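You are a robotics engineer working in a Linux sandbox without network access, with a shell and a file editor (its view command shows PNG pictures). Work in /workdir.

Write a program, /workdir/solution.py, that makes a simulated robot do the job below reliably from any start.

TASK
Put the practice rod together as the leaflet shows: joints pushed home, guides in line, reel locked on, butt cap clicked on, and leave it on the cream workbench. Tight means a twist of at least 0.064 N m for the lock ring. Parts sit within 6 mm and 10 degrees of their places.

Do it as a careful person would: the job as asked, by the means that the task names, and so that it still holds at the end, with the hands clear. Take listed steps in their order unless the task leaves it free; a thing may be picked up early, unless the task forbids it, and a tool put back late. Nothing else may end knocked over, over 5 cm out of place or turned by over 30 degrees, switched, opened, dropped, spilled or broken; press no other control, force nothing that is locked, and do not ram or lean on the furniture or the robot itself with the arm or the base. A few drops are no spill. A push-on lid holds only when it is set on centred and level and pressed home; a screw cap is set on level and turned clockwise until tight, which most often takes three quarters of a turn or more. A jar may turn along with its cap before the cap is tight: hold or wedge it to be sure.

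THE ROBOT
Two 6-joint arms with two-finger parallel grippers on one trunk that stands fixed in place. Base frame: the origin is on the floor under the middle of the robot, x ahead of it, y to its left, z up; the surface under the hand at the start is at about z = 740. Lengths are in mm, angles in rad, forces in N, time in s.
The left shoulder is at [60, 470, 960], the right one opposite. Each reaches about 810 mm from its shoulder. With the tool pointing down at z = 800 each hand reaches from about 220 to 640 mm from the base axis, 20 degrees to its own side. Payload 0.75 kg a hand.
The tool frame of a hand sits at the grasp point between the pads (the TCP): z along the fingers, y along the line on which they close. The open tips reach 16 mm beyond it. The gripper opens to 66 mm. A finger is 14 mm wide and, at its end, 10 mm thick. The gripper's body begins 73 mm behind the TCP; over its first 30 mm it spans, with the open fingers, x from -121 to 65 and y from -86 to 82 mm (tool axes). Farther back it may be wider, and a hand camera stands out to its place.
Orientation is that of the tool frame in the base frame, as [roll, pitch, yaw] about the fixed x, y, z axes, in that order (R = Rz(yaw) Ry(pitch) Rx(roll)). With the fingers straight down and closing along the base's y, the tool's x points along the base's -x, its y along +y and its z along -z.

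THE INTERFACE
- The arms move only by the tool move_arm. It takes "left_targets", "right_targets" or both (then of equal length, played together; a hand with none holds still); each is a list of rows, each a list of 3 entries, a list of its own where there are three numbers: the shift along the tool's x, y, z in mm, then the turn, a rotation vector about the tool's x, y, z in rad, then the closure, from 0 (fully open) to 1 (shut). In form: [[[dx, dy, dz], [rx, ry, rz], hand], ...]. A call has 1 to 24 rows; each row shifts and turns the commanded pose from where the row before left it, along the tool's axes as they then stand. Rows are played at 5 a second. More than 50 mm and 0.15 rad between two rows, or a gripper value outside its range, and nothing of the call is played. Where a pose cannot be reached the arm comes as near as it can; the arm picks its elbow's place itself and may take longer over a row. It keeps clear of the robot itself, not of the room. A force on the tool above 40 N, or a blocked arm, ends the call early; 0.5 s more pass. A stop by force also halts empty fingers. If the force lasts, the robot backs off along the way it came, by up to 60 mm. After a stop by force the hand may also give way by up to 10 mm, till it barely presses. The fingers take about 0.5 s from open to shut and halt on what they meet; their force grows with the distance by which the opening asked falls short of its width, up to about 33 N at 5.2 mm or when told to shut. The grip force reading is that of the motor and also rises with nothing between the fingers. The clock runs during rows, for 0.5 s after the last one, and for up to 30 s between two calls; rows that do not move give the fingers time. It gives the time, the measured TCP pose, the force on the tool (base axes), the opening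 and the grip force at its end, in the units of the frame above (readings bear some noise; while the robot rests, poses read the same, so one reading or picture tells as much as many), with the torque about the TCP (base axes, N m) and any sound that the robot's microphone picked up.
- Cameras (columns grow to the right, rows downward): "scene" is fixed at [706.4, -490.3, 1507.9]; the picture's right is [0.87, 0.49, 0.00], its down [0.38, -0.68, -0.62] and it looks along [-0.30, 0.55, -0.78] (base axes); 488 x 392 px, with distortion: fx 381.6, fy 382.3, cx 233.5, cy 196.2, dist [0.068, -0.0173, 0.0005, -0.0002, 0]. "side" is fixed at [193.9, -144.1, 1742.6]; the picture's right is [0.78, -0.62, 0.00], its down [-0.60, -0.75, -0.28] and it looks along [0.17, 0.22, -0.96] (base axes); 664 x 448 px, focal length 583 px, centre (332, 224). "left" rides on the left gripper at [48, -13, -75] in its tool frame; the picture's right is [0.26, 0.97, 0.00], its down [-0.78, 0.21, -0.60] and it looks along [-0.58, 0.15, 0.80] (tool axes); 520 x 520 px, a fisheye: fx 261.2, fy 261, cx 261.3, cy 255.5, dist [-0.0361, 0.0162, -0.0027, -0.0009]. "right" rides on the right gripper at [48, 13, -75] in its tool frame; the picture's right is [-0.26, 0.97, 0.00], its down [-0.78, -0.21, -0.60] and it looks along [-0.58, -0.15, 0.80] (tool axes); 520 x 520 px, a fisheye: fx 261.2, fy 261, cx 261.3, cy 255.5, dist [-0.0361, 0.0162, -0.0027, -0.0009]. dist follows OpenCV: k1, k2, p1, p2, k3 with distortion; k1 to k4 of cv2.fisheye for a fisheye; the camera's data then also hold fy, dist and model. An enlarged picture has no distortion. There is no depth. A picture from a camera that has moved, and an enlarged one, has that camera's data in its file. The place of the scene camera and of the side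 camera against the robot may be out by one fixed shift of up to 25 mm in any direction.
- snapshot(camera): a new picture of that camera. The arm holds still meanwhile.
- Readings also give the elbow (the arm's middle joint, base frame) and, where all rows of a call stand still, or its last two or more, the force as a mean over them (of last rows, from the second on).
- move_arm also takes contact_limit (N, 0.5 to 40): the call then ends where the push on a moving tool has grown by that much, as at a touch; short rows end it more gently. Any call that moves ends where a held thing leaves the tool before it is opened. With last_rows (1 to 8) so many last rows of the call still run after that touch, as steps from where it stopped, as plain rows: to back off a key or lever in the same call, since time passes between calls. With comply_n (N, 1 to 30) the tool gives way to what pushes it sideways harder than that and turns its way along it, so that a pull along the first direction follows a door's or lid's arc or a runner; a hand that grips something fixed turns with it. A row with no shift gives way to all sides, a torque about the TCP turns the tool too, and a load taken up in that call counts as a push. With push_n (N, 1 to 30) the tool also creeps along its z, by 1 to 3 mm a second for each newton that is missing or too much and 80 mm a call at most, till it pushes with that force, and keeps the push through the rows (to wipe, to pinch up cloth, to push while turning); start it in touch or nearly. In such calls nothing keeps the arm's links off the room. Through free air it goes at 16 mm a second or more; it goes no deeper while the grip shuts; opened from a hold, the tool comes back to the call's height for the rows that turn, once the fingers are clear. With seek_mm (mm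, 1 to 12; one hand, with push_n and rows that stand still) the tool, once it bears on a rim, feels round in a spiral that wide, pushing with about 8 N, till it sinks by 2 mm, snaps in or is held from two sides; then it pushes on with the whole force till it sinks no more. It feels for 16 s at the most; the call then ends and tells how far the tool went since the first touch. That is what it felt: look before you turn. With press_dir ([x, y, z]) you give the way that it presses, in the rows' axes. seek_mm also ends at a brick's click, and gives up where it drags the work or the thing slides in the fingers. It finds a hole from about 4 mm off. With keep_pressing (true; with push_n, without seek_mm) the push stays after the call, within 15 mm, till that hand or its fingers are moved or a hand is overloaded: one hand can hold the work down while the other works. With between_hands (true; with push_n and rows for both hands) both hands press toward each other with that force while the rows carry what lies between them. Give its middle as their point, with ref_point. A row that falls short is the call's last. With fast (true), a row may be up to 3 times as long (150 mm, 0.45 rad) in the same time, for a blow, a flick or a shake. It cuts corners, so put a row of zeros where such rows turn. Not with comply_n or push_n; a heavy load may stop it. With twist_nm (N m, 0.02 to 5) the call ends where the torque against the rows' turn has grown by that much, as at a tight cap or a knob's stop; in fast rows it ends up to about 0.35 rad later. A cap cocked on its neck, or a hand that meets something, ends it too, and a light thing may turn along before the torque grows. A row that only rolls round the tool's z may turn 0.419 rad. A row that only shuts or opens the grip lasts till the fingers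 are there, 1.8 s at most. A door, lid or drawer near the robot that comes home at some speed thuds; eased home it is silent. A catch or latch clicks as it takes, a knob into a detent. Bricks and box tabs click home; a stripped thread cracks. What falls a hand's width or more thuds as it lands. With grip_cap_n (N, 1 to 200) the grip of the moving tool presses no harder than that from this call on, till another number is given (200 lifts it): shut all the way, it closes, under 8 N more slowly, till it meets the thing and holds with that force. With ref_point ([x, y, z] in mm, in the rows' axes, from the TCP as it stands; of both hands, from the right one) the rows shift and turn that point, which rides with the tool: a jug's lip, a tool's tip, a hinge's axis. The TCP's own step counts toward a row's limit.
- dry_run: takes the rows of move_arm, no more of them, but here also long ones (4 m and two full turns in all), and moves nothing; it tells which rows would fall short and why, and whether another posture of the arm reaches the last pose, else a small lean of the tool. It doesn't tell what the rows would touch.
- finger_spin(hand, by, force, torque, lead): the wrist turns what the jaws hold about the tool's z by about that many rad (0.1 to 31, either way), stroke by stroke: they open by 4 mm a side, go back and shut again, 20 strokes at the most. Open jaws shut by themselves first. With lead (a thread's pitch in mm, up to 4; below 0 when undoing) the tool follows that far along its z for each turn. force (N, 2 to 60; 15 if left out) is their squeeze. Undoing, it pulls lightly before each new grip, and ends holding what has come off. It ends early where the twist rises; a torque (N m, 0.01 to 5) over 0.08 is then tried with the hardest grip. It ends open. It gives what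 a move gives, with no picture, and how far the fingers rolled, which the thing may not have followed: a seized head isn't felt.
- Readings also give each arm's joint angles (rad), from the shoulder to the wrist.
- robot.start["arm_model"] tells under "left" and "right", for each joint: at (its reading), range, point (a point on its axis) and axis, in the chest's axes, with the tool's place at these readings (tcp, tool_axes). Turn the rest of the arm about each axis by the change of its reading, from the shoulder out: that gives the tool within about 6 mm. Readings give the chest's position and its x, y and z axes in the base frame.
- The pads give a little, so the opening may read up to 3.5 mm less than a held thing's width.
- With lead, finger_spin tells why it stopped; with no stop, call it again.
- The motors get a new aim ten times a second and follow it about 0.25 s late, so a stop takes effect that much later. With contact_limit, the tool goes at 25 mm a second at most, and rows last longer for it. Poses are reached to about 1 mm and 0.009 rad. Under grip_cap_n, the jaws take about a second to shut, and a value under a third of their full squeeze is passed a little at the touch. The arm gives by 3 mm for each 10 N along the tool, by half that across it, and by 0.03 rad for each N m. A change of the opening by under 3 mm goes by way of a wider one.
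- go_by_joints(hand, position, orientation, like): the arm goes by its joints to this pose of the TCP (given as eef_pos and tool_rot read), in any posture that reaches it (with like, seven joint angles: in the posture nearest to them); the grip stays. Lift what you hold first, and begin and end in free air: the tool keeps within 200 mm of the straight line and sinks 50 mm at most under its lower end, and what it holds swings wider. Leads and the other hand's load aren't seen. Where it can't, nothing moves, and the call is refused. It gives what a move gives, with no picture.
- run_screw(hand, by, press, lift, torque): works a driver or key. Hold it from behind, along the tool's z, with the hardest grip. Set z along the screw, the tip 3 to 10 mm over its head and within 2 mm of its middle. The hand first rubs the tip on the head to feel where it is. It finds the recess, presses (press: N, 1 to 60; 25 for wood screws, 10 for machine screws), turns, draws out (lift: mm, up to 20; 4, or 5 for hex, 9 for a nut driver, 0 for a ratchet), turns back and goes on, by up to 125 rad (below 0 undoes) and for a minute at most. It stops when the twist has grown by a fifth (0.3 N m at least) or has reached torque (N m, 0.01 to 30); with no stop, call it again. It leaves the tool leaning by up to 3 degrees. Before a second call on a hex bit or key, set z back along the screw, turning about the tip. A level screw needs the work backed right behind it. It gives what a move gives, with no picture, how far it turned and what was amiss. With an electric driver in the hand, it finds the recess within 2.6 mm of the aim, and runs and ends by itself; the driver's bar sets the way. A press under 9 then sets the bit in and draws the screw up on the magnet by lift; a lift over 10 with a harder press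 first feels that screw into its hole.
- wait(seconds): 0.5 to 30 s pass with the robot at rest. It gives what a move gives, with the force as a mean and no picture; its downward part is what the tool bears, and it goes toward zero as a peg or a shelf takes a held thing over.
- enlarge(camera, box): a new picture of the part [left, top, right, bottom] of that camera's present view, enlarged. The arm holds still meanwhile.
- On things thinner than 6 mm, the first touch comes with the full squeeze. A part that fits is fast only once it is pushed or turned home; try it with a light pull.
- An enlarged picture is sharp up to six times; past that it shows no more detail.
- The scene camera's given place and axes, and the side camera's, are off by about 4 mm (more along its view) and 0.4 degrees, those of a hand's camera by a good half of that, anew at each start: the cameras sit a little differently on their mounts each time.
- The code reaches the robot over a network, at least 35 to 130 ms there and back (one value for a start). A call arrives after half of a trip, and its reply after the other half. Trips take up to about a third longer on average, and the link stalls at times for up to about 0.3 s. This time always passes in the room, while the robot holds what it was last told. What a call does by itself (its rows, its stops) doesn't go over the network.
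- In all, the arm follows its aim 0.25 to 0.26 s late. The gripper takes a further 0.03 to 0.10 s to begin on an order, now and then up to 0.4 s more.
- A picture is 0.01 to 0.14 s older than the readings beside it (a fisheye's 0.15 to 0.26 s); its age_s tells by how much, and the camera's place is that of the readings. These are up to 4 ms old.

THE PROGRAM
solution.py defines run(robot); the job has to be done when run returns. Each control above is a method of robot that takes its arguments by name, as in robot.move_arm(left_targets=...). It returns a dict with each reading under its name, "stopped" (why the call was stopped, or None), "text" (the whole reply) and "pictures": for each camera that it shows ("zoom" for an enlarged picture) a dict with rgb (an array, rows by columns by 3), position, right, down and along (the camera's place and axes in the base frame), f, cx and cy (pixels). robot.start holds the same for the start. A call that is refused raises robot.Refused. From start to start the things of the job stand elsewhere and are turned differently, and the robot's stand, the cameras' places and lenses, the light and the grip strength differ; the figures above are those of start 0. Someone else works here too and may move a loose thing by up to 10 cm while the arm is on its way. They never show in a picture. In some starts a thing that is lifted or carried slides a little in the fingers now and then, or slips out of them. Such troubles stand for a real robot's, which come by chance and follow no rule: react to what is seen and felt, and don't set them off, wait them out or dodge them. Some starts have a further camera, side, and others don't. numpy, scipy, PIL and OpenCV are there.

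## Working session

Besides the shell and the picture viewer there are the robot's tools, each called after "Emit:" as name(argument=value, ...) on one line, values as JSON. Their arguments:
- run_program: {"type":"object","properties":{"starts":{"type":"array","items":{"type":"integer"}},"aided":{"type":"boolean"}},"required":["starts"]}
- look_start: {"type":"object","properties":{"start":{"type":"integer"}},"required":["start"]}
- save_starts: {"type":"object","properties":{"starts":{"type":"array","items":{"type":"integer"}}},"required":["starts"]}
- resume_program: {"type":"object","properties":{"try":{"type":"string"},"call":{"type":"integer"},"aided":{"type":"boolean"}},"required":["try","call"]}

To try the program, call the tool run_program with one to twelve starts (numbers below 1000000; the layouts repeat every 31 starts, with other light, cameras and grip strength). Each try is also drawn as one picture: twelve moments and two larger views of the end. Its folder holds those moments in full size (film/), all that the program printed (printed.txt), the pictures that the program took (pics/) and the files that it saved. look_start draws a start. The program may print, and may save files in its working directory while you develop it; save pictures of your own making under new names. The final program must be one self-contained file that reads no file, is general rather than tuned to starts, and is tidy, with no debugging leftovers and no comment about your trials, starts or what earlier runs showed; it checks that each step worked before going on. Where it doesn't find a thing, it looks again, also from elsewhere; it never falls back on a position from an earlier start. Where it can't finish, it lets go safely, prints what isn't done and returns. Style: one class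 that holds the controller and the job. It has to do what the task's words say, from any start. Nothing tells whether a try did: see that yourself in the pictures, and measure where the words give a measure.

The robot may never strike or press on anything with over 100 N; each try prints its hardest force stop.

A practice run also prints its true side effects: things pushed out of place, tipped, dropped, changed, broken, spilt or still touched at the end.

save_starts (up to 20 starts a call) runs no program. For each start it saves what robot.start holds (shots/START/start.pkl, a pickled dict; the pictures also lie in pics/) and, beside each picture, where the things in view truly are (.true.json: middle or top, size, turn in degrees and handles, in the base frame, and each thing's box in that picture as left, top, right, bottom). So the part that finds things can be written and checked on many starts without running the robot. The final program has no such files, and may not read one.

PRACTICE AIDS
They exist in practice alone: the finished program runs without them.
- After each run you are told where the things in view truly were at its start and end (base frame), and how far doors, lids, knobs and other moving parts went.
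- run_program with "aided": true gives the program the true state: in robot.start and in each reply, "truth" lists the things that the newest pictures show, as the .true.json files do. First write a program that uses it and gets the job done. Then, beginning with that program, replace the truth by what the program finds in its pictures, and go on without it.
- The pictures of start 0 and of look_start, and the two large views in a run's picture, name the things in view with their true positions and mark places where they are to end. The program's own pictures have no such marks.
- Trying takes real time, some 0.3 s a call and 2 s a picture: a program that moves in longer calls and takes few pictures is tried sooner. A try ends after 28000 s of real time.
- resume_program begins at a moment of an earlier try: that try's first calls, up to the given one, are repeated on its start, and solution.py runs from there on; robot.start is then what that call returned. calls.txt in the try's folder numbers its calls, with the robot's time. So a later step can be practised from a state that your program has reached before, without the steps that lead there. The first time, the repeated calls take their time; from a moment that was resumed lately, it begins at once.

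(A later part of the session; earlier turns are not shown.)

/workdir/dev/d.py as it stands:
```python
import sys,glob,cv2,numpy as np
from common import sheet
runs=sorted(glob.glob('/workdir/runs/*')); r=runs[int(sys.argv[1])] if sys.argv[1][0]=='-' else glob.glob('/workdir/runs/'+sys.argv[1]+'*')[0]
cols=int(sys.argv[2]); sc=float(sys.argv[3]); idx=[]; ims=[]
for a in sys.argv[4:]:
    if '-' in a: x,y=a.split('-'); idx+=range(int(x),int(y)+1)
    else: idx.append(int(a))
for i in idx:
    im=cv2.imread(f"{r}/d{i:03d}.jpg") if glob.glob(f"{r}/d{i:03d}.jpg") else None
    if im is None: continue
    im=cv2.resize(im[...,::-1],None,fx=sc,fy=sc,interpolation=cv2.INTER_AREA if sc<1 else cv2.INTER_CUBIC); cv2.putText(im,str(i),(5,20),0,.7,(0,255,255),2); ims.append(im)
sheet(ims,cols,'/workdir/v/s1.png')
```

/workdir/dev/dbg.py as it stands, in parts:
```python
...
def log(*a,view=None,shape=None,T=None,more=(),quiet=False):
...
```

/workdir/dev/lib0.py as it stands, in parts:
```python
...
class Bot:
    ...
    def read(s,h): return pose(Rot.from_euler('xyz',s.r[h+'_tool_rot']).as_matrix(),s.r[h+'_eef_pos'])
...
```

```bash
cd /workdir; cat src/c_vis.py
```

```text
# ------------------------------------------------------------------ vision

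# How good the fit of a thing's shape has to be.
MERIT = {**dict.fromkeys(SHAPES, 0.7), 'reel': 0.86, 'ring': 0.6, 'cap': 0.85}
CELL = 2.5
FLOOR = np.moveaxis(np.mgrid[150:760:CELL, -660:660:CELL, BENCH:BENCH + 1][..., 0], 0, -1)


def project(view, P):
    """Pixels of points P (any leading shape) given in the frame that view.T stands in."""
    C = (P - view.T[:3, 3]) @ view.T[:3, :3]
    x, y, z, k = C[..., 0], C[..., 1], C[..., 2], view.dist
    if view.model == 'fisheye':
        r = np.hypot(x, y) + 1e-9
        t = np.minimum(np.arctan2(r, z), 1.5)
        t2 = t * t
        s = t * (1 + t2 * (k[0] + t2 * (k[1] + t2 * (k[2] + t2 * k[3])))) / r
    else:
        s = 1 / np.maximum(z, 1.0)
        if k is not None:
            r2 = np.minimum((x * x + y * y) * s * s, 2.0)
            s = s * (1 + r2 * (k[0] + r2 * k[1]))
    return np.stack([x * s, y * s], -1) * view.f + view.c


def sight_lines(view, uv):
    """Directions in which the pixels uv look."""
    x = (np.asarray(uv, float) - view.c) / view.f
    d, k = norm(x)[..., None] + 1e-9, view.dist
    t = d.copy()
    for _ in range(6 if k is not None else 0):
        t = d / (1 + k[0] * t ** 2 + k[1] * t ** 4)
    if view.model != 'fisheye':
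        t = np.arctan(t)
    return np.concatenate([x / d * np.sin(t), np.cos(t)], -1) @ view.T[:3, :3].T


def make_view(pic, T=None):
    if T is None:
        u, _, vt = np.linalg.svd(np.column_stack([pic['right'], pic['down'], pic['along']]))
        T = pose(u @ vt, pic['position'])
    return Bag(rgb=np.asarray(pic['rgb'], np.float32), T=T, model=pic.get('model'), dist=pic.get('dist'),
               f=np.array([pic['f'], pic.get('fy', pic['f'])]), c=np.array([pic['cx'], pic['cy']]), maps={})


def in_view(view, uv, margin=3):
    h, w = view.rgb.shape[:2]
    ok = (uv.min(-1) > margin) & (uv[..., 0] < w - 1 - margin) & (uv[..., 1] < h - 1 - margin)
    return ok & (norm(uv - view.c) < 272 - margin) if view.model == 'fisheye' else ok


def sample(image, uv):
    uv = np.asarray(uv, np.float32)
    flat = uv.reshape(-1, uv.shape[-2], 2)
    return cv2.remap(image, flat, None, cv2.INTER_LINEAR).reshape(uv.shape[:-1] + image.shape[2:])


def plain_bench(view):
    """How much each pixel is smooth, and of the tone that the bright part of the bench has."""
    R, G, B = np.moveaxis(np.log(cv2.GaussianBlur(view.rgb, (0, 0), 0.8) + 10), 2, 0)
    tone = np.dstack([R - G, B - G, G])
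    slope = np.hypot(*[cv2.Sobel(G, -1, *d, scale=1 / 8) for d in ((1, 0), (0, 1))])
    uv = project(view, FLOOR[70:170:3, 60:-60:3].reshape(-1, 3))
    tones = sample(tone, np.vstack([uv[in_view(view, uv)], view.c])[None])[0]
    usual = np.median(tones[tones[:, 2] >= np.percentile(tones[:, 2], 65)], 0)
    return np.clip(2.5 - slope / 0.02, 0, 1) * np.clip(3 - norm((tone - usual) / [0.06, 0.09, 0.35]), 0, 1)


def layer(view, name, blur=0):
    """How much each pixel has a colour; under 'edge', the edges' strength and doubled direction."""
    if (name, blur) not in view.maps:
        if blur:
            out = cv2.GaussianBlur(layer(view, name), (0, 0), blur)
        elif name == 'edge':
            image = cv2.GaussianBlur(np.sqrt(view.rgb + 6), (0, 0), 0.7)
            gx, gy = (cv2.Sobel(image, -1, *d, scale=1 / 8) for d in ((1, 0), (0, 1)))
            xx, yy, xy = (gx * gx).sum(2), (gy * gy).sum(2), (gx * gy).sum(2)
            size = np.sqrt(xx + yy) + 1e-6
            out = np.dstack([xx - yy, 2 * xy]) / (size * (size + 0.6))[..., None]
        elif name == 'thing':
            out = 1 - layer(view, 'plain')
        elif name == 'plain':
            out = plain_bench(view)
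        else:
            R, G, B = np.moveaxis(cv2.GaussianBlur(view.rgb, (0, 0), 0.6) + 6, 2, 0)
            out = np.ones_like(R)
            features = np.log(R / G), np.log(B / G), np.log(np.maximum(np.maximum(R, G), B))
            for value, (low, high), soft in zip(features, COLOURS[name], (0.1, 0.12, 0.25)):
                out *= np.clip(np.minimum(value - low, high - value) / soft + 0.5, 0, 1)
        view.maps[name, blur] = out.astype(np.float32)
    return view.maps[name, blur]


def hides(solid, eye, P):
    """Whether a solid stands between the eye and each of the points P."""
    if solid.kind == 'wire':
        return np.zeros(len(P), bool)
    way = unit(eye - P)
    if solid.kind == 'hull':
        height = P @ solid.planes[:, :3].T + solid.planes[:, 3] + 0.05
        rate = way @ solid.planes[:, :3].T + 1e-9
        enter = np.where(rate < 0, -height / rate, 0).max(1)
        return np.maximum(enter, 0) < np.where(rate > 0, -height / rate, norm(eye - P)[:, None]).min(1)
    Q = at(inv(solid.T), P[:, None] + way[:, None] * np.geomspace(0.6, 130, 30)[:, None])
    r = np.hypot(Q[..., 1], Q[..., 2])
    return ((r >= solid.bore) & (r < np.interp(Q[..., 0], solid.s, solid.r, 0, 0) - 0.1)).any(1)


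def solid_marks(solid, eye, step):
    """Rows of (point, direction, weight) on a solid's edges, and of (point, colour) on its skin."""
    edges, skin = [], []

    def along(a, b):
        n = max(1, int(round(norm(b - a) / step)))
        return a + np.outer((np.arange(n) + 0.5) / n, b - a)

    if solid.kind == 'wire':
        P, D = (solid.points[1:] + solid.points[:-1]) / 2, np.diff(solid.points, axis=0)
        return [(P + side * solid.gauge * unit(np.cross(D, eye - P)), D, 0.5) for side in (-1, 1)], []
    if solid.kind == 'hull':
        for a, b, planes in solid.edges:
            facing = (planes[:, :3] @ eye + planes[:, 3] > 0).sum()
            if facing:
                edges.append((along(a, b), b - a, 1.0 if facing == 1 else 0.3))
                skin.append((along(a, b) + 1.5 * unit(solid.corners.mean(0) - (a + b) / 2) + 2 * unit(eye - a), solid.colour))
        return edges, skin
    e = at(inv(solid.T), eye)
    out, facing = np.hypot(e[1], e[2]) + 1e-6, np.arctan2(e[2], e[1])

    def round_(s, r, a):
        return at(solid.T, np.stack(np.broadcast_arrays(s, r * np.cos(a), r * np.sin(a)), -1))

    def circle(s, r):
        a = np.linspace(0, 2 * np.pi, max(10, int(6.3 * r / step)), endpoint=False) + facing
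        return round_(s, r, a), round_(s, r, a + 0.01) - round_(s, r, a - 0.01)

    before = None
    for s0, s1, r0, r1, colour in solid.parts:
        touch = np.arccos(np.clip((r0 + (r1 - r0) / (s1 - s0) * (e[0] - s0)) / out, -1, 1))
        for side in (-1, 1):
            if 0 < touch < np.pi:
                a, b = (round_(s, r, facing + side * touch) for s, r in ((s0, r0), (s1, r1)))
                edges.append((along(a, b), b - a, 1.0))
                skin.append((along(*(round_(s, r + 0.2, facing + side * 0.5) for s, r in ((s0, r0), (s1, r1)))), colour))
            if before and before[:2] == (s0, r0) and abs(touch - before[2]) * r0 > 2 * step:
                a = facing + side * np.linspace(touch, before[2], int(abs(touch - before[2]) * r0 / step))
                edges.append((round_(s0, r0, a), round_(s0, r0, a + 0.01) - round_(s0, r0, a - 0.01), 1.0))
                inside = round_(s0, 0.85 * r0, a)
                skin.append((inside + 2 * r0 * unit(eye - inside), colour))
        before = s1, r1, touch
    for s, r in solid.rims:
        edges.append((*circle(s, r), 1.0))
    return edges, skin


def marks(view, shape, T, screens, step):
    """The edge and skin points of a shape at pose T that the view can see, in the shape's frame."""
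    eye = at(inv(T), view.T[:3, 3])
    edges, skin = [], []
    for solid in shape:
        e, k = solid_marks(solid, eye, step)
        edges += [np.column_stack([P, unit(D) * np.ones_like(P), np.full(len(P), w)]) for P, D, w in e]
        skin += [np.column_stack([P, np.full(len(P), list(COLOURS).index(c))]) for P, c in k if c]

    def visible(rows):
        P = rows[:, :3]
        seen = in_view(view, project(view, at(T, P)))
        for place, solids in ((T, shape), *screens):
            M = inv(place) @ T
            for solid in solids:
                seen &= ~hides(solid, at(M, eye), at(M, P))
        return rows[seen]

    edges = visible(np.vstack(edges))
    ends = project(view, at(T, [edges[:, :3], edges[:, :3] + step * edges[:, 3:6]]))
    edges[:, 6] *= np.clip(norm(ends[1] - ends[0]) / 3.5, 0.05, 1)
    return edges, visible(np.vstack(skin + [np.zeros((0, 4))]))


def edge_normals(view, edges, T):
    P = at(T, edges[:, :3])
    uv = project(view, P)
    t = unit(project(view, P + 0.1 * edges[:, 3:6] @ T[:3, :3].T) - uv)
    return uv, np.column_stack([-t[:, 1], t[:, 0]])


def likeness(view, edges, skin, T, poses, blur):
    """For each of many poses near T: how well the edges, and how well the colours, are met."""
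    def pixels(rows):
        return project(view, rows[:, :3] @ poses[:, :3, :3].transpose(0, 2, 1) + poses[:, None, :3, 3])

    if not len(edges):
        return np.zeros((2, len(poses)))
    n = edge_normals(view, edges, T)[1]
    doubled = np.column_stack([n[:, 0] ** 2 - n[:, 1] ** 2, 2 * n[:, 0] * n[:, 1]]) * edges[:, 6:]
    lines = (sample(layer(view, 'edge', blur), pixels(edges)) * doubled).sum((1, 2)) / edges[:, 6].sum()
    colour, total = np.zeros(len(poses)), 1e-9
    for k in np.unique(skin[:, 3]):
        rows = skin[skin[:, 3] == k]
        weight = np.sqrt(len(rows))
        colour += weight * sample(layer(view, list(COLOURS)[int(k)], blur), pixels(rows)).mean(1)
        total += weight
    return np.array([lines, colour / total])


def edge_offsets(view, uv, n, reach):
    """How far along n the nearest strong edge lies from each pixel, and how sure that is."""
    d = np.linspace(-1.5 * reach, 1.5 * reach, 25)
    line = uv[:, None] + n[:, None] * d[:, None]
    t = n[:, None, ::-1] * [1, -1]
    slope = sum(sample(view.rgb, line + k * t + 0.7 * n[:, None]) - sample(view.rgb, line + k * t - 0.7 * n[:, None])
                for k in (-1, 0, 1))
    size = norm(slope) / 3
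    peak = np.zeros_like(size, bool)
    peak[:, 1:-1] = (size[:, 1:-1] >= size[:, :-2]) & (size[:, 1:-1] > size[:, 2:])
    worth = peak * size / (size + 20) * np.exp(-0.5 * (d / reach) ** 2)
    i = np.clip(worth.argmax(1), 1, len(d) - 2)
    a, b, c = (size[np.arange(len(i)), i + k] for k in (-1, 0, 1))
    fine = np.clip((a - c) / (2 * np.minimum(a - 2 * b + c, -1e-6)), -1, 1)
    gain = np.clip(np.sqrt(90 / (sample(view.rgb, uv[None])[0].mean(1) + 8)), 1, 2)
    return d[i] + fine * (d[1] - d[0]), peak.any(1) * np.clip((gain * b - 6) / 14, 0, 1)


def nudger(frame, spread):
    """Makes motions from rows of six numbers, in units of `spread`: mm along, then degrees about, a frame's axes."""
    spread = np.array(spread, float) * [1, 1, 1, DEG, DEG, DEG]

    def motions(z):
        M = np.tile(np.eye(4), (len(z), 1, 1))
        M[:, :3, :3], M[:, :3, 3] = rot(z[:, 3:] * spread[3:]), z[:, :3] * spread[:3]
        return frame @ M @ inv(frame)

    return motions


def hunt(sightings, step):
    """A random search on blurred colours and edges.

    A sighting holds a view, a shape, its poses as a function of the numbers sought, and what may screen it.
    """
    z, root, dice = np.zeros(6), np.eye(6), np.random.default_rng(0)
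    for turn in range(12):
        trials = np.vstack([z, z + dice.standard_normal((800 if turn < 2 else 250, 6)) @ root.T])
        score = -0.002 * (trials ** 2).sum(1)
        if turn % 3 == 0:
            seen = [marks(view, shape, poses(z[None])[0], screens, 2 * step) for view, shape, poses, screens in sightings]
        for (view, _, poses, _), (edges, skin) in zip(sightings, seen):
            if len(edges):
                M = poses(trials)
                P = edges[::4, :3] @ M[:60, :3, :3].transpose(0, 2, 1) + M[:60, None, :3, 3]
                blur = int(2 ** np.clip(np.round(np.log2(0.3 * np.sqrt(project(view, P).var(0).mean()) + 1e-3)), 0, 4))
                lines, colour = likeness(view, edges, skin, M[0], M, blur)
                score += (np.sqrt(blur) * lines + colour) / len(sightings)
        best = trials[np.argsort(-score)[:20]]
        z = best.mean(0)
        root = np.linalg.cholesky(0.8 * np.cov(best.T) + 0.2 * root @ root.T + 1e-9 * np.eye(6))
    return z


def polish(sightings, z, step, slacks=(1.2, 1.0, 0.8, 0.6, 0.5, 0.4, 0.4)):
    """Least squares on the edges. Gives the numbers found and, for each sighting, how well it is met."""
    for turn, slack in enumerate(slacks):
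        H, g, results = np.eye(len(z)), -z, []
        nearby = [poses(z + np.vstack([0 * z, 1e-3 * H])) for _, _, poses, _ in sightings]
        if turn % 3 == 0:
            seen = [marks(view, shape, M[0], screens, step) for (view, shape, _, screens), M in zip(sightings, nearby)]
        for (view, *_), M, (edges, skin) in zip(sightings, nearby, seen):
            results.append(Bag(T=M[0], edges=0.0, colour=0.0, count=edges[:, 6].sum()))
            if not len(edges):
                continue
            uv, n = edge_normals(view, edges, M[0])
            scale = view.f[0] / norm(at(M[0], edges[:, :3]) - view.T[:3, 3]).mean()
            reach = slack * max(2.5, scale)
            d, sure = edge_offsets(view, uv, n, reach)
            J = ((project(view, edges[:, :3] @ M[1:, :3, :3].transpose(0, 2, 1) + M[1:, None, :3, 3]) - uv) * n).sum(2).T
            w = edges[:, 6] * sure / (1 + (d / (0.5 * reach)) ** 2) / max(0.7, 0.25 * scale) ** 2
            H, g = H + 1e6 * J.T @ (J * w[:, None]), g + 1e3 * J.T @ (w * d)
            results[-1].edges = (edges[:, 6] * sure * (abs(d) < 1.2 * reach)).sum() / results[-1].count
            if turn == len(slacks) - 1:
                results[-1].colour = likeness(view, edges, skin, M[0], M[:1], 1)[1, 0]
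        z = z + np.linalg.solve(H, g)
    return z, results


def fit(view, shape, T, frame, spread, screens=(), step=2.0, widths=(1,), enough=0.78):
    """Moves a shape from pose T, which is in doubt by `spread` in `frame`, till it lies on its image.

    The doubt is widened by each of the `widths` in turn, till a fit has merit enough.
    """
    expected, tried = max(14, 0.6 * marks(view, shape, T, screens, step)[0][:, 6].sum()), []
    for wider in widths:
        motions = nudger(frame, np.multiply(spread, wider))
        sightings = [(view, shape, lambda z: motions(z) @ T, screens)]
        for z in [hunt(sightings, step)] + [np.zeros(6)] * (not tried):
            found = polish(sightings, z, step)[1][0]
            found.merit = (found.edges + 0.2 * found.colour) * min(1, found.count / expected) - 0.01 * wider
            tried.append(found)
        if best_fit(tried).merit > enough:
            break
    return best_fit(tried)


def best_fit(fits):
    return max(fits, key=lambda found: found.merit)


def rightly_coloured(view, name, T, screens):
    """Whether a thing at T shows what tells it from its like: a section its band, the cap its black, and the ring no black."""
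    if name not in (*SECTIONS, 'ring', 'cap'):
        return True
    colour, shape = (name, SHAPES[name]) if name in SECTIONS else ('black', SHAPES['cap'])
    skin = marks(view, shape, T, screens, 2)[1]
    P = at(T, skin[skin[:, 3] == list(COLOURS).index(colour), :3])
    share = sample(layer(view, colour), project(view, P)[None]).mean() if len(P) else 0
    log('   band', name, float(share))
    return share > 0.15 if name in SECTIONS else (share > 0.4) == (name == 'cap')


def find_dot(view, name, T, s, slide):
    """The slide and the roll that bring the dot at s of a rod part at T onto the dot in the picture, or None."""
    cuts = (25, 33, 43) if s < 100 else (166, 176.5, 190)
    blank = [lathe([(a, b, blank_radius(name, a), blank_radius(name, b), None) for a, b in zip(cuts, cuts[1:])])]
    aside = nudger(T @ shift(s, 0, 0), (0.01, 0.5, 0.5, 0.01, 0.5, 0.5))
    T = polish([(view, blank, lambda z: aside(z) @ T, ())], np.zeros(6), 0.5, (0.6, 0.4, 0.3, 0.25))[1][0].T
    eye, r, a = at(inv(T), view.T[:3, 3]), blank_radius(name, s), np.linspace(0, 2 * np.pi, 25)
    rolls = np.arctan2(-eye[1], eye[2]) + np.arange(-72, 73, 2) * DEG
    trials = np.array([T @ shift(s + d, 0, 0) @ pose(turn(0, roll)) for roll in rolls for d in np.arange(-slide, slide, 0.4)])
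    rim = np.column_stack([DOT * np.cos(a), DOT * np.sin(a), np.full(len(a), r + 0.08)])
    P = np.vstack([rim[:-1:2] * [0.7, 0.7, 1], [(x, y, r) for x in (-1.6 * DOT, 1.6 * DOT) for y in (-0.5, 0, 0.5)]])
    uv = project(view, P @ trials[:, :3, :3].transpose(0, 2, 1) + trials[:, None, :3, 3])
    light = np.log(sample(view.rgb, uv)[..., 1] + 8)
    contrast = np.sort(light[:, :12])[:, :3].mean(1) - np.maximum(light[:, 12:15].mean(1), light[:, 15:].mean(1))
    contrast *= in_view(view, uv).all(1)
    M = trials[contrast.argmax()]
    around = nudger(M, (0.5, 0.01, 0.01, 8, 0.01, 0.01))
    found = polish([(view, [wire(rim, 0)], lambda z: around(z) @ M, ())], np.zeros(6), 1, (0.5, 0.4, 0.3, 0.25))[1][0]
    log('   dot', contrast.max(), found.edges, rotvec((inv(T) @ found.T)[:3, :3])[0] / DEG, (inv(T) @ found.T)[0, 3])
    d = gap(shift(s, 0, 0), inv(T) @ found.T)
    return d[[0, 3]] if contrast.max() > 0.3 and found.edges > 0.45 else None


def from_above(view, colour, height):
    """A layer of the view as a map of the plane at a height over the bench."""
    uv = project(view, FLOOR + height * Z)
    return sample(layer(view, colour), uv) * in_view(view, uv)


def scan(view, name, count=4):
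    """The level poses at which a thing's pattern is best met, with how well, the best first."""
    groups, height = pattern(name), lying(name)[0]
    yaws = np.arange(0, 360, {'ring': 360, 'cap': 360, 'reel': 10}.get(name, 3)) * DEG
    maps = {colour: from_above(view, colour, height) for colour, _ in groups}
    maps = {colour: cv2.dilate(m, np.ones((3, 3))) if colour in (*SECTIONS, 'brown') else m for colour, m in maps.items()}
    peaks = []
    for yaw in yaws:
        score = 1
        for colour, P in groups:
            cells = np.round(P @ turn(2, yaw)[:2, :2].T / CELL).astype(int)
            score *= 0.1 + 0.9 / len(P) * sum(np.roll(maps[colour], -cell, (0, 1)) for cell in cells)
        score = cv2.blur(score, (3, 3))
        for _ in range(count):
            _, best, _, (k, i) = cv2.minMaxLoc(score)
            peaks.append((best ** (1 / len(groups)), pose(turn(2, yaw), FLOOR[i, k] + height * Z)))
            cv2.circle(score, (k, i), 12, 0, -1)
    chosen = []
    for score, T in sorted(peaks, key=lambda peak: -peak[0]):
        if all(norm(T[:3, 3] - M[:3, 3]) > 30 or T[:3, 0] @ M[:3, 0] < 0.7 for _, M in chosen):
            chosen.append((score, T))
    return chosen[:count]


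def front_edge(views):
    """How far ahead the bench begins."""
    plain = sum(from_above(view, 'plain', 0) for view in views)[:120, 70:-70].sum(1)
    seen = sum(in_view(view, project(view, FLOOR)) for view in views)[:120, 70:-70].sum(1)
    profile = np.r_[np.zeros(12), plain / np.maximum(seen, 30)]
    rise = np.convolve(profile, np.repeat([1, -1], 12), 'valid')
    return FLOOR[rise.argmax(), 0, 0]
```

```bash
cd /workdir; cat > dev/ring.py <<'E'
import sys,re,glob
for r in [r for a in sys.argv[1:] for r in sorted(glob.glob(f'/workdir/runs/{a}*'))]:
    try: L=open(r+'/log.txt').read().split('\n')
    except OSError: continue
    print('\n==',r[-14:]); on=False
    for l in L:
        if 'PICK right ring' in l: on=True
        if 'DONE ring' in l: break
        if not on: continue
        m=re.search(r'roll ([0-9.]+) (\S+) (\w+) Mz (\S+)',l)
        if m: print(f' | R{m[1]}{"!" if m[3]=="True" else ""} M{m[4]}',end='')
        m=re.search(r'   ring \S+ (\S+)',l)
        if m: s=m[1]
        if re.search(r'roll -',l): print(f'\n  s={s}',end='')
        m=re.search(r'hold left butt (\S+).*off \[\s*\S+\s+\S+\s+([-0-9.]+)\s*\].* g (\S+)',l)
        if m: print(f' m{m[1]} z{m[2]} g{float(m[3]):.0f}',end='')
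        if 'SETBACK' in l: print('\n',l[:90],end='')
E
python3 dev/ring.py 043_start48 043_start63 03[89] 04[01] | cut -c1-260
```

```text
== ns/043_start48
 m0.88 z1.64 g-45
  s=250.96 | R4.80 M-0.019 m0.92 z1.61 g-43
  s=249.34 | R4.80 M-0.015 m0.90 z1.57 g-42
  s=248.31 | R4.80 M-0.020 m0.91 z1.76 g-42
  s=247.01 | R4.80 M-0.005 m0.92 z1.68 g-40
  s=246.11 | R0.90 M-0.053 m0.91 z1.64 g-38 | R0.90 M-0.030 m0.93 z1.3 g-38 | R0.90 M-0.078 m0.92 z1.73 g-38 | R0.90 M-0.004 m0.93 z1.68 g-38 | R0.90 M-0.031 m0.93 z1.66 g-38 | R0.90 M-0.123 m0.93 z1.79 g-37
  s=245.24 | R0.90! M0.127 m0.91 z2.1 g-32
  s=244.94 | R0.60 M-0.051 m0.91 z2.16 g-33
  s=244.96 | R0.90! M0.133 m0.91 z2.6 g-28
  s=244.88 | R0.60! M0.012 m0.92 z2.58 g-28
== ns/043_start63

  997.3  SETBACK 1 an arm fell short play < move < travel < pick < step m0.89 z1.07 g-44
 1010.0  SETBACK 2 the ring part is not where it was see < pick < step < attempt m0.91 z1.19 g-45 m0.96 z1. g-44
  s=250.76 | R4.80 M-0.055 m0.93 z1.16 g-42
  s=249.63 | R4.80 M-0.036 m0.94 z1.23 g-41
  s=248.61 | R4.80 M-0.027 m0.94 z1.1 g-38
  s=247.52 | R4.80 M-0.069 m0.92 z1.15 g-35
  s=246.48 | R0.90 M-0.065 m0.92 z1.09 g-34 | R0.90 M-0.032 m0.92 z1.08 g-34 | R0.90 M-0.005 m0.93 z1.09 g-34 | R0.90 M-0.022 m0.94 z1.04 g-34 | R0.90 M-0.078 m0.94 z1.03 g-33 | R0.90 M-0.095 m0.92 z1.05 g-34
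  s=245.08 | R0.90! M0.085 m0.93 z1.3 g-34
  s=244.72 | R0.60! M0.188 m0.93 z1.76 g-32
== uns/038_start4

== ns/039_start11

== ns/039_start22

== uns/039_start3

== uns/039_start4

== uns/039_start5

== uns/039_start8
```

```bash
cd /workdir; grep -E "roll 0\.[69]" runs/043_start48/log.txt | tail -6; grep -E "roll 0\.[69]" runs/043_start63/log.txt | tail -4; grep -E "twist" runs/043_start48/texts.txt | tail -4 | cut -c1-420; ls runs/043_start48 | grep -v -E "^d[0-9]"
```

```text
1449.6     roll 0.90 1.96 False Mz -0.031
1454.6     roll 0.90 2.85 False Mz -0.123
1469.8     roll 0.90 -2.03 True Mz 0.127
1485.7     roll 0.60 -1.94 False Mz -0.051
1501.8     roll 0.90 -2.41 True Mz 0.133
1512.1     roll 0.60 -2.49 True Mz 0.012
1203.2     roll 0.90 2.08 False Mz -0.078
1207.9     roll 0.90 2.98 False Mz -0.095
1224.8     roll 0.90 -1.87 True Mz 0.085
1244.1     roll 0.60 -2.27 True Mz 0.188
670 move_arm {'twist_nm': 0.1} clock: 1469.8 | right joints allow a turn about the tool's z of: [5.061, -0.873] | stops so far: 4, the hardest at 49 N | stopped in row 6 (right hand): the torque grew by the amount asked; the commanded pose is now the measured one
679 move_arm {'twist_nm': 0.1} clock: 1485.7 | right joints allow a turn about the tool's z of: [4.887, -1.047] | stops so far: 4, the hardest at 49 N
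691 move_arm {'twist_nm': 0.1} clock: 1501.8 | right joints allow a turn about the tool's z of: [5.411, -0.524] | stops so far: 4, the hardest at 49 N | stopped in row 3 (right hand): the torque grew by the amount asked; the commanded pose is now the measured one
699 move_arm {'twist_nm': 0.1} clock: 1512.1 | right joints allow a turn about the tool's z of: [5.411, -0.524] | stops so far: 4, the hardest at 49 N | stopped in row 3 (right hand): the torque grew by the amount asked; the commanded pose is now the measured one
calls.txt
film
film.png
log.txt
pics
printed.txt
solution.py
texts.txt
```

```bash
cd /workdir; sed -n '565,625p' runs/043_start66/log.txt | grep -v -E "residual|stage|band" | cut -c1-170;  grep -n "TROUBLE" runs/043_start66/log.txt | head -5; sed -n '335,354p' runs/043_start66/log.txt | grep -v -E "residual|stage|band" | cut -c1-170; grep -h "pushed left" runs/043_start{48,63,66}/log.txt | awk '{print $(NF)}' | tr '\n' ' '
```

```text
1177.4  travel left 2 [152. 117. 235. 102.]
1182.2 [223] lookout left [ 408.53  166.65 1008.7 ]
1182.2 [224] spot left butt 0.89 [529.23 181.25 753.49] butt 1.08 0.76
1182.2  PICK left butt [529.23 181.25 753.49] cost 5.00 z [ 0.21  0.28 -0.94]
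1182.2  travel left 2 [236. 102. 120.  31.]
1195.7 [225] see left butt 1.05 0.67 595 [ 0.14  0.59 -3.06 -0.57  0.81 -0.43]
1199.8 [226] see left butt 1.04 0.72 521 [-0.5  -1.37 -1.23  0.16  0.56 -0.05]
1199.8     off [  2.37   0.23 -19.09]
1203.8     before closing [69.66  5.59  0.75] g 99.92
1208.4 [227] hold left butt 1.04 0.66 391 at [70.77  4.11  0.71] off [-1.39  0.03  3.93] dir [-0.94  0.01 -0.33] g 99.60 w 18.40
1208.4  OVER right butt 10.77 354.60
1208.4  travel left 2 [ 104. -203.   57.   50.]
1219.5  SOUND thud ['heard: thud']
1219.5  SETBACK 3 stopped in row 24 (left hand): the held thing left the tool; the commanded pose is now the measured one play < move < travel < hand_over < step
1219.5  travel left 2 [ 57.  77. 224. 108.]
1225.8 [228] lookout left [ 416.55  151.39 1017.77]
1225.8 [229] spot left butt 0.83 [556.15 184.59 753.94] butt 1.05 0.77
1225.8  PICK left butt [556.15 184.59 753.94] cost 130.00 z [ 0.19 -0.24 -0.95]
1225.8  travel left 2 [224. 108. 141.   7.]
1239.4 [230] see left butt 1.03 0.67 392 [ 1.18 -0.23 -1.1  -0.48  0.78 -0.26]
1243.3 [231] see left butt 1.02 0.64 365 [-1.1  -0.5  -2.61  0.1   1.05 -0.38]
1243.3     off [ -0.62   3.04 -28.85]
1247.2     before closing [113.33   4.98   0.34] g 105.72
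1251.8 [232] hold left butt 1.03 0.62 305 at [114.18   3.58   0.81] off [ 0.9  -0.16  3.56] dir [-0.97  0.01  0.25] g 105.10 w 23.70
1251.8  OVER right butt 54.18 360.10
1251.8  travel left 2 [ 124. -212.   77.   64.]
1263.1  SOUND thud, thud ['heard: thud, thud']
1263.1  SETBACK 4 stopped in row 5 (left hand): the held thing left the tool; the commanded pose is now the measured one play < move < travel < hand_over < step
1263.1  travel left 2 [ 62. 114. 145. 136.]
1268.3 [233] lookout left [ 349.54   90.11 1024.22]
1268.3 [234] spot left butt 0.87 [547.74 218.75 751.71] butt 1.10 0.81
1268.3  PICK left butt [547.74 218.75 751.71] cost 0.00 z [ 0.11  0.32 -0.94]
1268.3  travel left 2 [145. 136. 152.  32.]
1283.4 [235] see left butt 1.07 0.69 577 [-0.81  0.08 -1.01 -0.44  1.03 -0.12]
1288.1 [236] see left butt 1.05 0.74 481 [-0.18  1.   -1.24  0.23  0.29  0.11]
1288.1     off [ -2.81   9.12 -27.09]
1291.6 [237] see left butt 1.06 0.75 511 [-0.21 -0.18  0.1   0.17  0.23  0.05]
1291.6     off [  0.24   0.96 -20.2 ]
1295.8     before closing [74.17  2.77 -2.74] g 95.29
1300.3 [238] hold left butt 1.02 0.66 378 at [74.49  2.87  0.31] off [-0.95  0.1   2.72] dir [-0.94  0.   -0.33] g 94.12 w 19.10
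1300.3  OVER right butt 14.49 349.12
1300.3  travel left 3 [ 135. -195.   34.   44.]
1315.5 [239] hold left butt 0.95 0.40 382 at [74.23  2.53  0.26] off [-0.77  0.05  2.43] dir [-0.95  0.   -0.3 ] g 94.87 w 19.10
1315.5  travel right 3 [ 28.  94.  30. 106.]
1323.6 [240] see right butt 1.06 0.76 357 [-0.18 -0.67  3.15 -0.08 -0.12  0.93]
1327.0 [241] see right butt 1.04 0.76 351 [-0.04 -0.2   0.41 -0.01 -0.06 -0.37]
1330.9     before closing [ 8.17 -2.01 -3.07] g -9.55
1337.0 [242] hold right butt 1.02 0.60 230 at [ 9.68 -1.04 -3.79] off [-0.35 -0.41  3.89] dir [-1.   -0.01 -0.09] g -9.48 w 9.60
1337.0  OVER left butt 135.00 245.52
 613.2  PICK right butt [552.5  -16.15 760.32] cost 0.00 z [ 0.02  0.32 -0.95]
 613.2  travel right 4 [ 35. 109. 109.  14.]
 645.3 [122] see right butt 1.02 0.88 243 [ 1.4  -0.57  0.55  0.01 -0.82 -0.06]
 648.1 [123] see right butt 0.99 0.93 272 [-1.22  0.46 -0.58  0.   -0.18  0.08]
 648.1     off [  1.14  -2.61 -22.25]
 650.9     before closing [65.34  0.63  0.01] g 55.39
 655.4 [124] hold right butt 1.02 0.75 244 at [65.38 -0.97  0.22] off [ 0.31 -0.37 -0.87] dir [-0.94  0.02 -0.34] g 56.05 w 17.40
 655.4  travel left 2 [115.  50. 179.  47.]
 663.2 [125] hold left white 1.04 0.44 95 at [157.4    0.52  -1.64] off [ 0.45  0.16 -1.65] dir [ 0.97 -0.    0.26] g -167.62 w 7.50
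 663.2  travel right 3 [173.  33.  24.  33.]
 671.5 [126] hold right butt 0.98 0.60 243 at [65.26 -1.11  0.28] off [ 0.35 -0.39 -1.02] dir [-0.94  0.02 -0.34] g 56.39 w 17.40
 674.3  relate [0.99 0.9  0.97 0.86] [96, 161, 103, 103] [0.6  0.93]
 674.3     dot 1.46 1.00 7.47 173.44
 674.3     dot 1.26 0.97 -33.83 28.76
 674.3  SETBACK 1 the butt part has rolled in the right hand sight_joint < join < step < attempt
 680.8 [129] hold left white 1.04 0.45 98 at [157.43   0.29  -1.91] off [ 0.51  0.12 -1.85] dir [ 0.96 -0.01  0.27] g -174.86 w 7.40
23.10 23.20 22.40 23.30 23.30 23.00 22.80 23.20 22.70 23.00 22.60 20.20 19.80 19.50 19.70 19.80 
```

```bash
cd /workdir; sed -n '448,490p' runs/043_start66/log.txt | grep -E " end |SETB|MISS" | cut -c1-120; for r in 043_start48 043_start63; do echo $r; awk '/PICK right ring/,/roll 4.8/' runs/$r/log.txt | grep -E " end |SETB|MISS" | cut -c1-100; done; echo cap63;  awk '/PICK right cap/,/DONE cap/' runs/043_start63/log.txt | grep -E " end |SETB|MISS|relate" | cut -c1-100;  sed -n '/997.3  SETBACK/,/1030/p' runs/043_start63/log.txt | head -14 | cut -c1-150
```

```text
 949.8     end [308.1    1.25  -0.89] dir [2.86 0.79]
 955.5     end [281.56   0.58   0.5 ] dir [0.71 0.42]
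 961.0     end [267.79  -1.21  -0.15] dir [ 0.36 -0.16]
 965.1     end [260.43  -3.59  -0.1 ] dir [1.24 0.92]
 969.6     end [260.64  -7.03  -2.52] dir [-1.2 -0.4]
 973.7     end [257.87   3.55   1.17] dir [3.49 1.51]
 973.7  SETBACK 1 the ring does not reach the thread fit_ring < step < attempt
 994.5     end [293.74   0.68  -1.74] dir [-0.17  0.03]
 998.5     end [284.37   1.62  -0.91] dir [ 0.2  -0.16]
1002.5     end [284.28   2.22  -1.04] dir [ 0.03 -0.12]
1006.8     end [283.74   2.07  -1.55] dir [-0.11 -0.25]
043_start48
1306.9     end [307.2    2.44  -6.17] dir [-0.12 -1.71]
1311.3     end [285.27  -0.22   1.7 ] dir [0.22 0.25]
1316.6     end [284.72   0.48   0.83] dir [-0.1  -0.93]
1320.0     end [265.37   0.11  -1.68] dir [-0.1  -1.44]
1324.0     end [260.95  -0.2   -0.37] dir [ 0.13 -3.89]
1328.3     end [254.54   1.56   0.85] dir [-0.08 -2.09]
1332.4     end [246.46  -1.59  -4.22] dir [ 1.22 -0.18]
043_start63
 997.3  SETBACK 1 an arm fell short play < move < travel < pick < step
1010.0  SETBACK 2 the ring part is not where it was see < pick < step < attempt
1072.9     end [299.44   2.31   1.85] dir [0.1  3.08]
1077.5     end [282.65  -0.86   1.08] dir [-0.15 -0.53]
1081.8     end [282.57  -0.23   0.59] dir [-0.21 -0.51]
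1085.6     end [266.46   0.08   1.13] dir [-0.44 -0.84]
1088.4     end [259.71  -0.54  -0.89] dir [-0.64 -0.95]
1091.5     end [250.75   0.15  -0.16] dir [ 0.77 -0.25]
cap63
1288.7  relate [0.84 0.8 ] [136, 335] [0.61 0.81]
1288.7     end [297.    -5.17  -0.67] dir [-0.5   0.68]
1293.6  relate [0.86 0.91] [138, 294] [0.89 0.88]
1293.6     end [283.23   1.42  -0.66] dir [0.12 0.77]
1298.0  relate [0.86 0.91] [138, 291] [0.7  0.88]
1298.0     end [284.99   1.6   -0.93] dir [-0.16 -0.08]
1302.4  relate [0.84 0.92] [140, 286] [0.88 0.87]
1302.4     end [282.36   0.42  -0.01] dir [ 0.19 -0.05]
1306.5  relate [0.86 0.92] [139, 250] [0.89 0.88]
1306.5     end [273.69   1.08  -0.28] dir [-0.51 -0.56]
1306.5  END MISSED
1310.1  relate [0.82 0.88] [137, 280] [0.85 0.85]
1310.1     end [283.06  -2.56   2.03] dir [-0.17 -0.7 ]
1314.2  relate [0.83 0.91] [137, 315] [0.87 0.87]
1314.2     end [283.83   2.68  -3.31] dir [0.1  0.89]
1318.6  relate [0.86 0.95] [138, 290] [0.88 0.9 ]
1318.6     end [284.13   2.51  -0.88] dir [0.2  0.42]
1322.8  relate [0.85 0.9 ] [139, 291] [0.88 0.88]
1322.8     end [282.81   0.89  -0.4 ] dir [-0.19 -0.28]
1326.9  relate [0.81 0.91] [139, 256] [0.86 0.86]
1326.9     end [273.52   0.95  -0.45] dir [-0.74 -0.87]
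1326.9  END MISSED
1330.5  relate [0.84 0.92] [139, 274] [0.87 0.87]
1330.5     end [283.06  -1.28   2.17] dir [ 0.12 -0.79]
1334.4  relate [0.82 0.91] [137, 325] [0.86 0.86]
1334.4     end [284.32   2.28  -4.25] dir [-0.34  0.95]
1338.9  relate [0.84 0.92] [140, 289] [0.85 0.88]
1338.9     end [283.58   1.46  -0.49] dir [ 0.19 -0.31]
1343.4  relate [0.86 0.89] [138, 290] [0.85 0.87]
1343.4     end [281.3    0.36  -0.38] dir [-0.28 -0.08]
1347.0  relate [0.83 0.92] [139, 254] [0.87 0.88]
1347.0     end [273.31   0.77  -0.48] dir [-0.72 -0.65]
1350.3  relate [0.89 0.95] [139, 234] [0.92 0.92]
1350.3     end [264.86  -0.9   -1.12] dir [-0.99 -0.48]
1353.4  relate [0.87 0.89] [139, 239] [0.77 0.88]
1353.4     end [264.77  -0.78  -1.06] dir [-1.27 -1.14]
 997.3  SETBACK 1 an arm fell short play < move < travel < pick < step
 997.3 [178] hold left butt 0.89 0.32 463 at [134.31  -0.86  -0.71] off [-0.3   0.12  1.07] dir [ 0.96 -0.    0.27] g -44.50 w 24.10
 997.3  PICK right ring [477.68 -88.11 737.23] cost 0.00 z [ 0.  0. -1.]
 997.3  travel right 3 [60. 21. 55. 32.]
1006.1     residual right [ 1.58  2.08 12.01  0.69 -0.77 -0.44]
1006.1 [179] see right ring 0.90 0.00 111 [ 2.13  0.63  0.97  0.1   0.99 -0.  ]
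1006.1     band ring 0.01
1008.4 [180] see right ring 0.81 0.00 122 [ 0.3   1.    0.68 -0.02  0.05  0.  ]
1008.4     band ring 0.17
1008.4     off [  5.94   4.7  -11.49]
1010.0 [181] see right ring 0.82 0.00 121 [ 0.08 -0.28  0.15  0.12  0.06 -0.  ]
1010.0     band ring 0.48
1010.0  SETBACK 2 the ring part is not where it was see < pick < step < attempt
1012.4 [182] hold left butt 0.91 0.35 464 at [134.23  -0.98  -0.77] off [-0.34  0.16  1.19] dir [ 0.96 -0.    0.27] g -44.64 w 24.10
```

```bash
cd /workdir; grep -h "band cap" runs/04*/log.txt | awk '{print $NF}' | sort -n | head -8 | tr '\n' ' '; echo; grep -h "band ring" runs/04*/log.txt | awk '{print $NF}' | sort -n | tail -8 | tr '\n' ' '; echo; sed -n '456,470p' runs/043_start66/log.txt | cut -c1-120; grep -o "\[[0-9]*\] hold right ring" runs/043_start66/log.txt | head -3;  grep -o "\[[0-9]*\] hold right ring" runs/043_start48/log.txt | head -3
```

```text
0.73 0.74 0.80 0.80 0.81 0.82 0.83 0.84 
0.00 0.01 0.01 0.06 0.11 0.17 0.19 0.48 
 947.9     residual right [ 1.37 -2.49 -0.41 -0.41 -0.49 -0.4 ]
 947.9 [175] hold right ring 0.86 0.00 118 at [13.28 -0.16 -2.3 ] off [-2.33 -0.18 -1.68] dir [-0.02 -0.   -1.  ] g -11.
 949.8  relate [0.97 0.67] [201, 228] [0.71 0.82 0.8  0.78]
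 949.8     end [308.1    1.25  -0.89] dir [2.86 0.79]
 955.5  relate [0.92 0.72] [200, 223] [0.82 0.68 0.67 0.65]
 955.5     end [281.56   0.58   0.5 ] dir [0.71 0.42]
 961.0  relate [0.9  0.63] [200, 228] [0.77 0.66 0.67 0.66]
 961.0     end [267.79  -1.21  -0.15] dir [ 0.36 -0.16]
 965.1  relate [0.88 0.57] [201, 208] [0.73 0.69 0.68 0.67]
 965.1     end [260.43  -3.59  -0.1 ] dir [1.24 0.92]
 969.6  relate [0.91 0.6 ] [195, 150] [0.76 0.68 0.74 0.68]
 969.6     end [260.64  -7.03  -2.52] dir [-1.2 -0.4]
 973.7  relate [0.86 0.66] [200, 235] [0.76 0.7  0.69 0.67]
 973.7     end [257.87   3.55   1.17] dir [3.49 1.51]
 973.7  SETBACK 1 the ring does not reach the thread fit_ring < step < attempt
[173] hold right ring
[175] hold right ring
[183] hold right ring
[242] hold right ring
[244] hold right ring
```

```bash
cd /workdir; python3 dev/d.py 043_start66 3 1.0 176 177 178 179 180 181
```

```text
(no output)
```

View /workdir/v/s1.png

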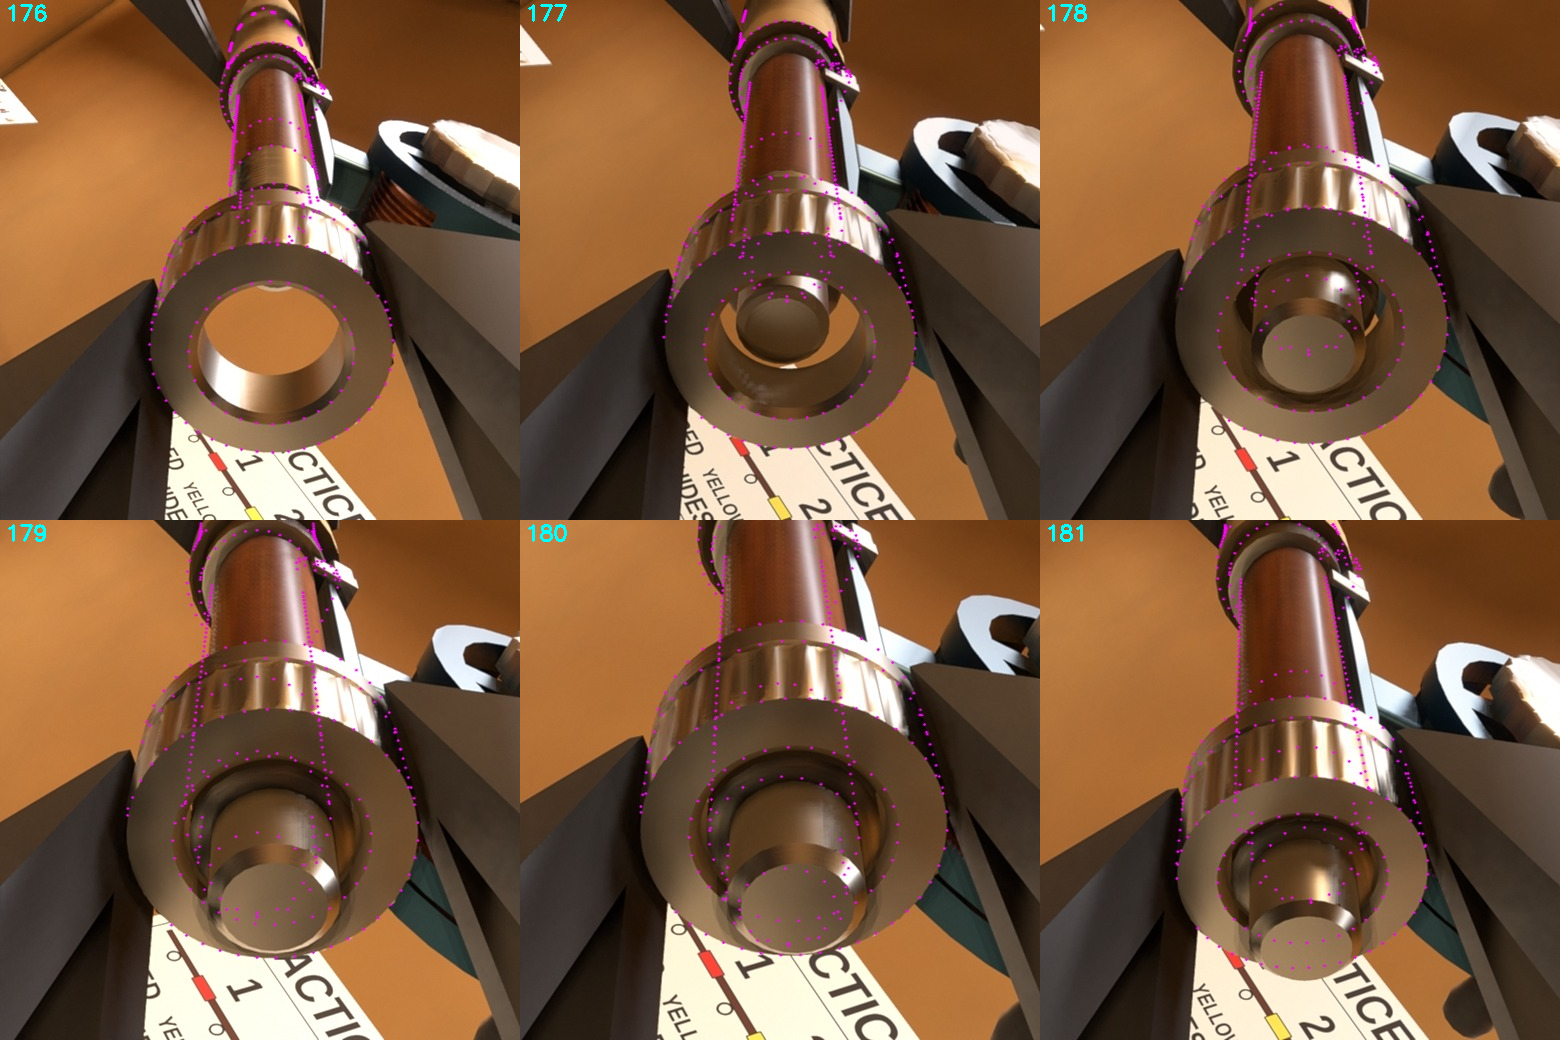

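```bash
cd /workdir; grep -h -E "relate \[[0-9. ]{6,10}\]" runs/043_start48/log.txt | cut -c1-70 | head -20; cat dev/common.py | head -30; ls dev; ls runs | tr '\n' ' '
```

```text
1306.9  relate [0.94 0.79] [203, 196] [0.84 0.86]
1311.3  relate [0.95 0.75] [203, 186] [0.85 0.69 0.68 0.81]
1316.6  relate [0.93 0.83] [203, 152] [0.84 0.88]
1320.0  relate [0.89 0.72] [203, 152] [0.81 0.69 0.65 0.64]
1324.0  relate [0.92 0.71] [203, 160] [0.81 0.69 0.67 0.67]
1328.3  relate [0.89 0.61] [204, 165] [0.7  0.68 0.74 0.71]
1332.4  relate [0.91 0.72] [202, 140] [0.73 0.73 0.8  0.79]
1574.5  relate [0.89 0.71] [118, 391] [0.76 0.8  0.72 0.62]
1579.9  relate [0.86 0.86] [122, 331] [0.8  0.79 0.85]
1584.1  relate [0.82 0.85] [122, 330] [0.84 0.84]
1587.7  relate [0.84 0.87] [123, 304] [0.85 0.85]
1590.3  relate [0.86 0.93] [125, 288] [0.89 0.89]
1592.9  relate [0.87 0.92] [124, 291] [0.89 0.89]
import pickle, json, numpy as np, cv2
from PIL import Image
def load(s): return pickle.load(open(f'/workdir/shots/{s}/start.pkl','rb'))
def truth(s):
    import glob
    d={}
    for f in glob.glob(f'/workdir/shots/{s}/pics/*.true.json'):
        for t in json.load(open(f))['things']: d[t['name']]=t
    return d
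def sheet(imgs,cols,path,size=None):
    if size is None: size=(max(i.shape[1] for i in imgs),max(i.shape[0] for i in imgs))
    rows=(len(imgs)+cols-1)//cols
    o=np.zeros((rows*size[1],cols*size[0],3),np.uint8)
    for k,i in enumerate(imgs):
        i=i[:size[1],:size[0]]
        o[k//cols*size[1]:k//cols*size[1]+i.shape[0],k%cols*size[0]:k%cols*size[0]+i.shape[1]]=i
    Image.fromarray(o).save(path)
import glob
from lib0 import *
def pic(run,i):
    f=glob.glob(f'/workdir/runs/{run}*/pics/{i:03d}_*.png')[0]
    p=json.load(open(f[:-4]+'.json')); p['rgb']=np.array(Image.open(f).convert('RGB')); return p
def ortho(ps,c,u,v,ur,vr,s):
    U,V=np.meshgrid(np.arange(ur[0],ur[1],1/s),np.arange(vr[1],vr[0],-1/s))
    P=c+U[...,None]*u+V[...,None]*v; out=np.zeros(U.shape+(3,),np.uint8); best=np.zeros(U.shape)
    for p in ps:
        q=proj(p,P.reshape(-1,3)).reshape(U.shape+(2,)).astype(np.float32); H,W=p['rgb'].shape[:2]
        m=np.minimum(np.minimum(q[...,0],W-q[...,0]),np.minimum(q[...,1],H-q[...,1]))
        im=cv2.remap(p['rgb'],q[...,0],q[...,1],cv2.INTER_CUBIC); k=m>best; out[k]=im[k]; best[k]=m[k]
    return out
V.py
a4.py
common.py
d.py
dbg.py
e1.py
e10.py
e11.py
e12.py
e13.py
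e14.py
e15.py
e16.py
e17.py
e18.py
e19.py
e2.py
e20.py
e21.py
e22.py
e23.py
e3.py
e4.py
e5.py
e6.py
e7.py
e8.py
e9.py
fake.py
lib0.py
mk.sh
nw.py
reel.py
ring.py
rolls.py
sh.py
stats.py
sub.py
t1.py
t10.py
t11.py
t12.py
t13.py
t14.py
t15.py
t16.py
t17.py
t18.py
t19.py
t2.py
t20.py
t21.py
t22.py
t23.py
t24.py
t25.py
t26.py
t27.py
t28.py
t29.py
t3.py
t30.py
t31.py
t32.py
t33.py
t34.py
t35.py
t36.py
t37.py
t38.py
t39.py
t4.py
t5.py
t6.py
t7.py
t8.py
t9.py
x1.py
x2.py
003_start0 004_start2 005_start0 006_start0 007_start0 007_start4 008_start0 009_start0 010_start10 010_start14 010_start17 010_start20 010_start3 010_start6 011_start0 011_start5 012_start0 012_start5 013_start0 013_start5 014_start0 015_start5 016_start5 017_start5 018_start5 019_start5 020_start0 020_start1 020_start3 020_start5 021_start0 021_start1 021_start4 021_start5 021_start7 022_start4 023_start1 023_start4 024_start4 025_start4 026_start4 027_start4 028_start4 029_start4 030_start4 031_start3 031_start5 032_start3 032_start8 033_start3 033_start8 034_start3 035_start3 036_start8 037_start11 037_start22 037_start23 037_start25 037_start28 037_start3 037_start4 037_start8 038_start4 039_start11 039_start22 039_start3 039_start4 039_start5 039_start8 040_start31 040_start34 040_start35 040_start37 040_start43 040_start53 041_start0 042_start45 042_start48 042_start51 042_start63 042_start66 042_start71 043_start48 043_start63 043_start66 
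```

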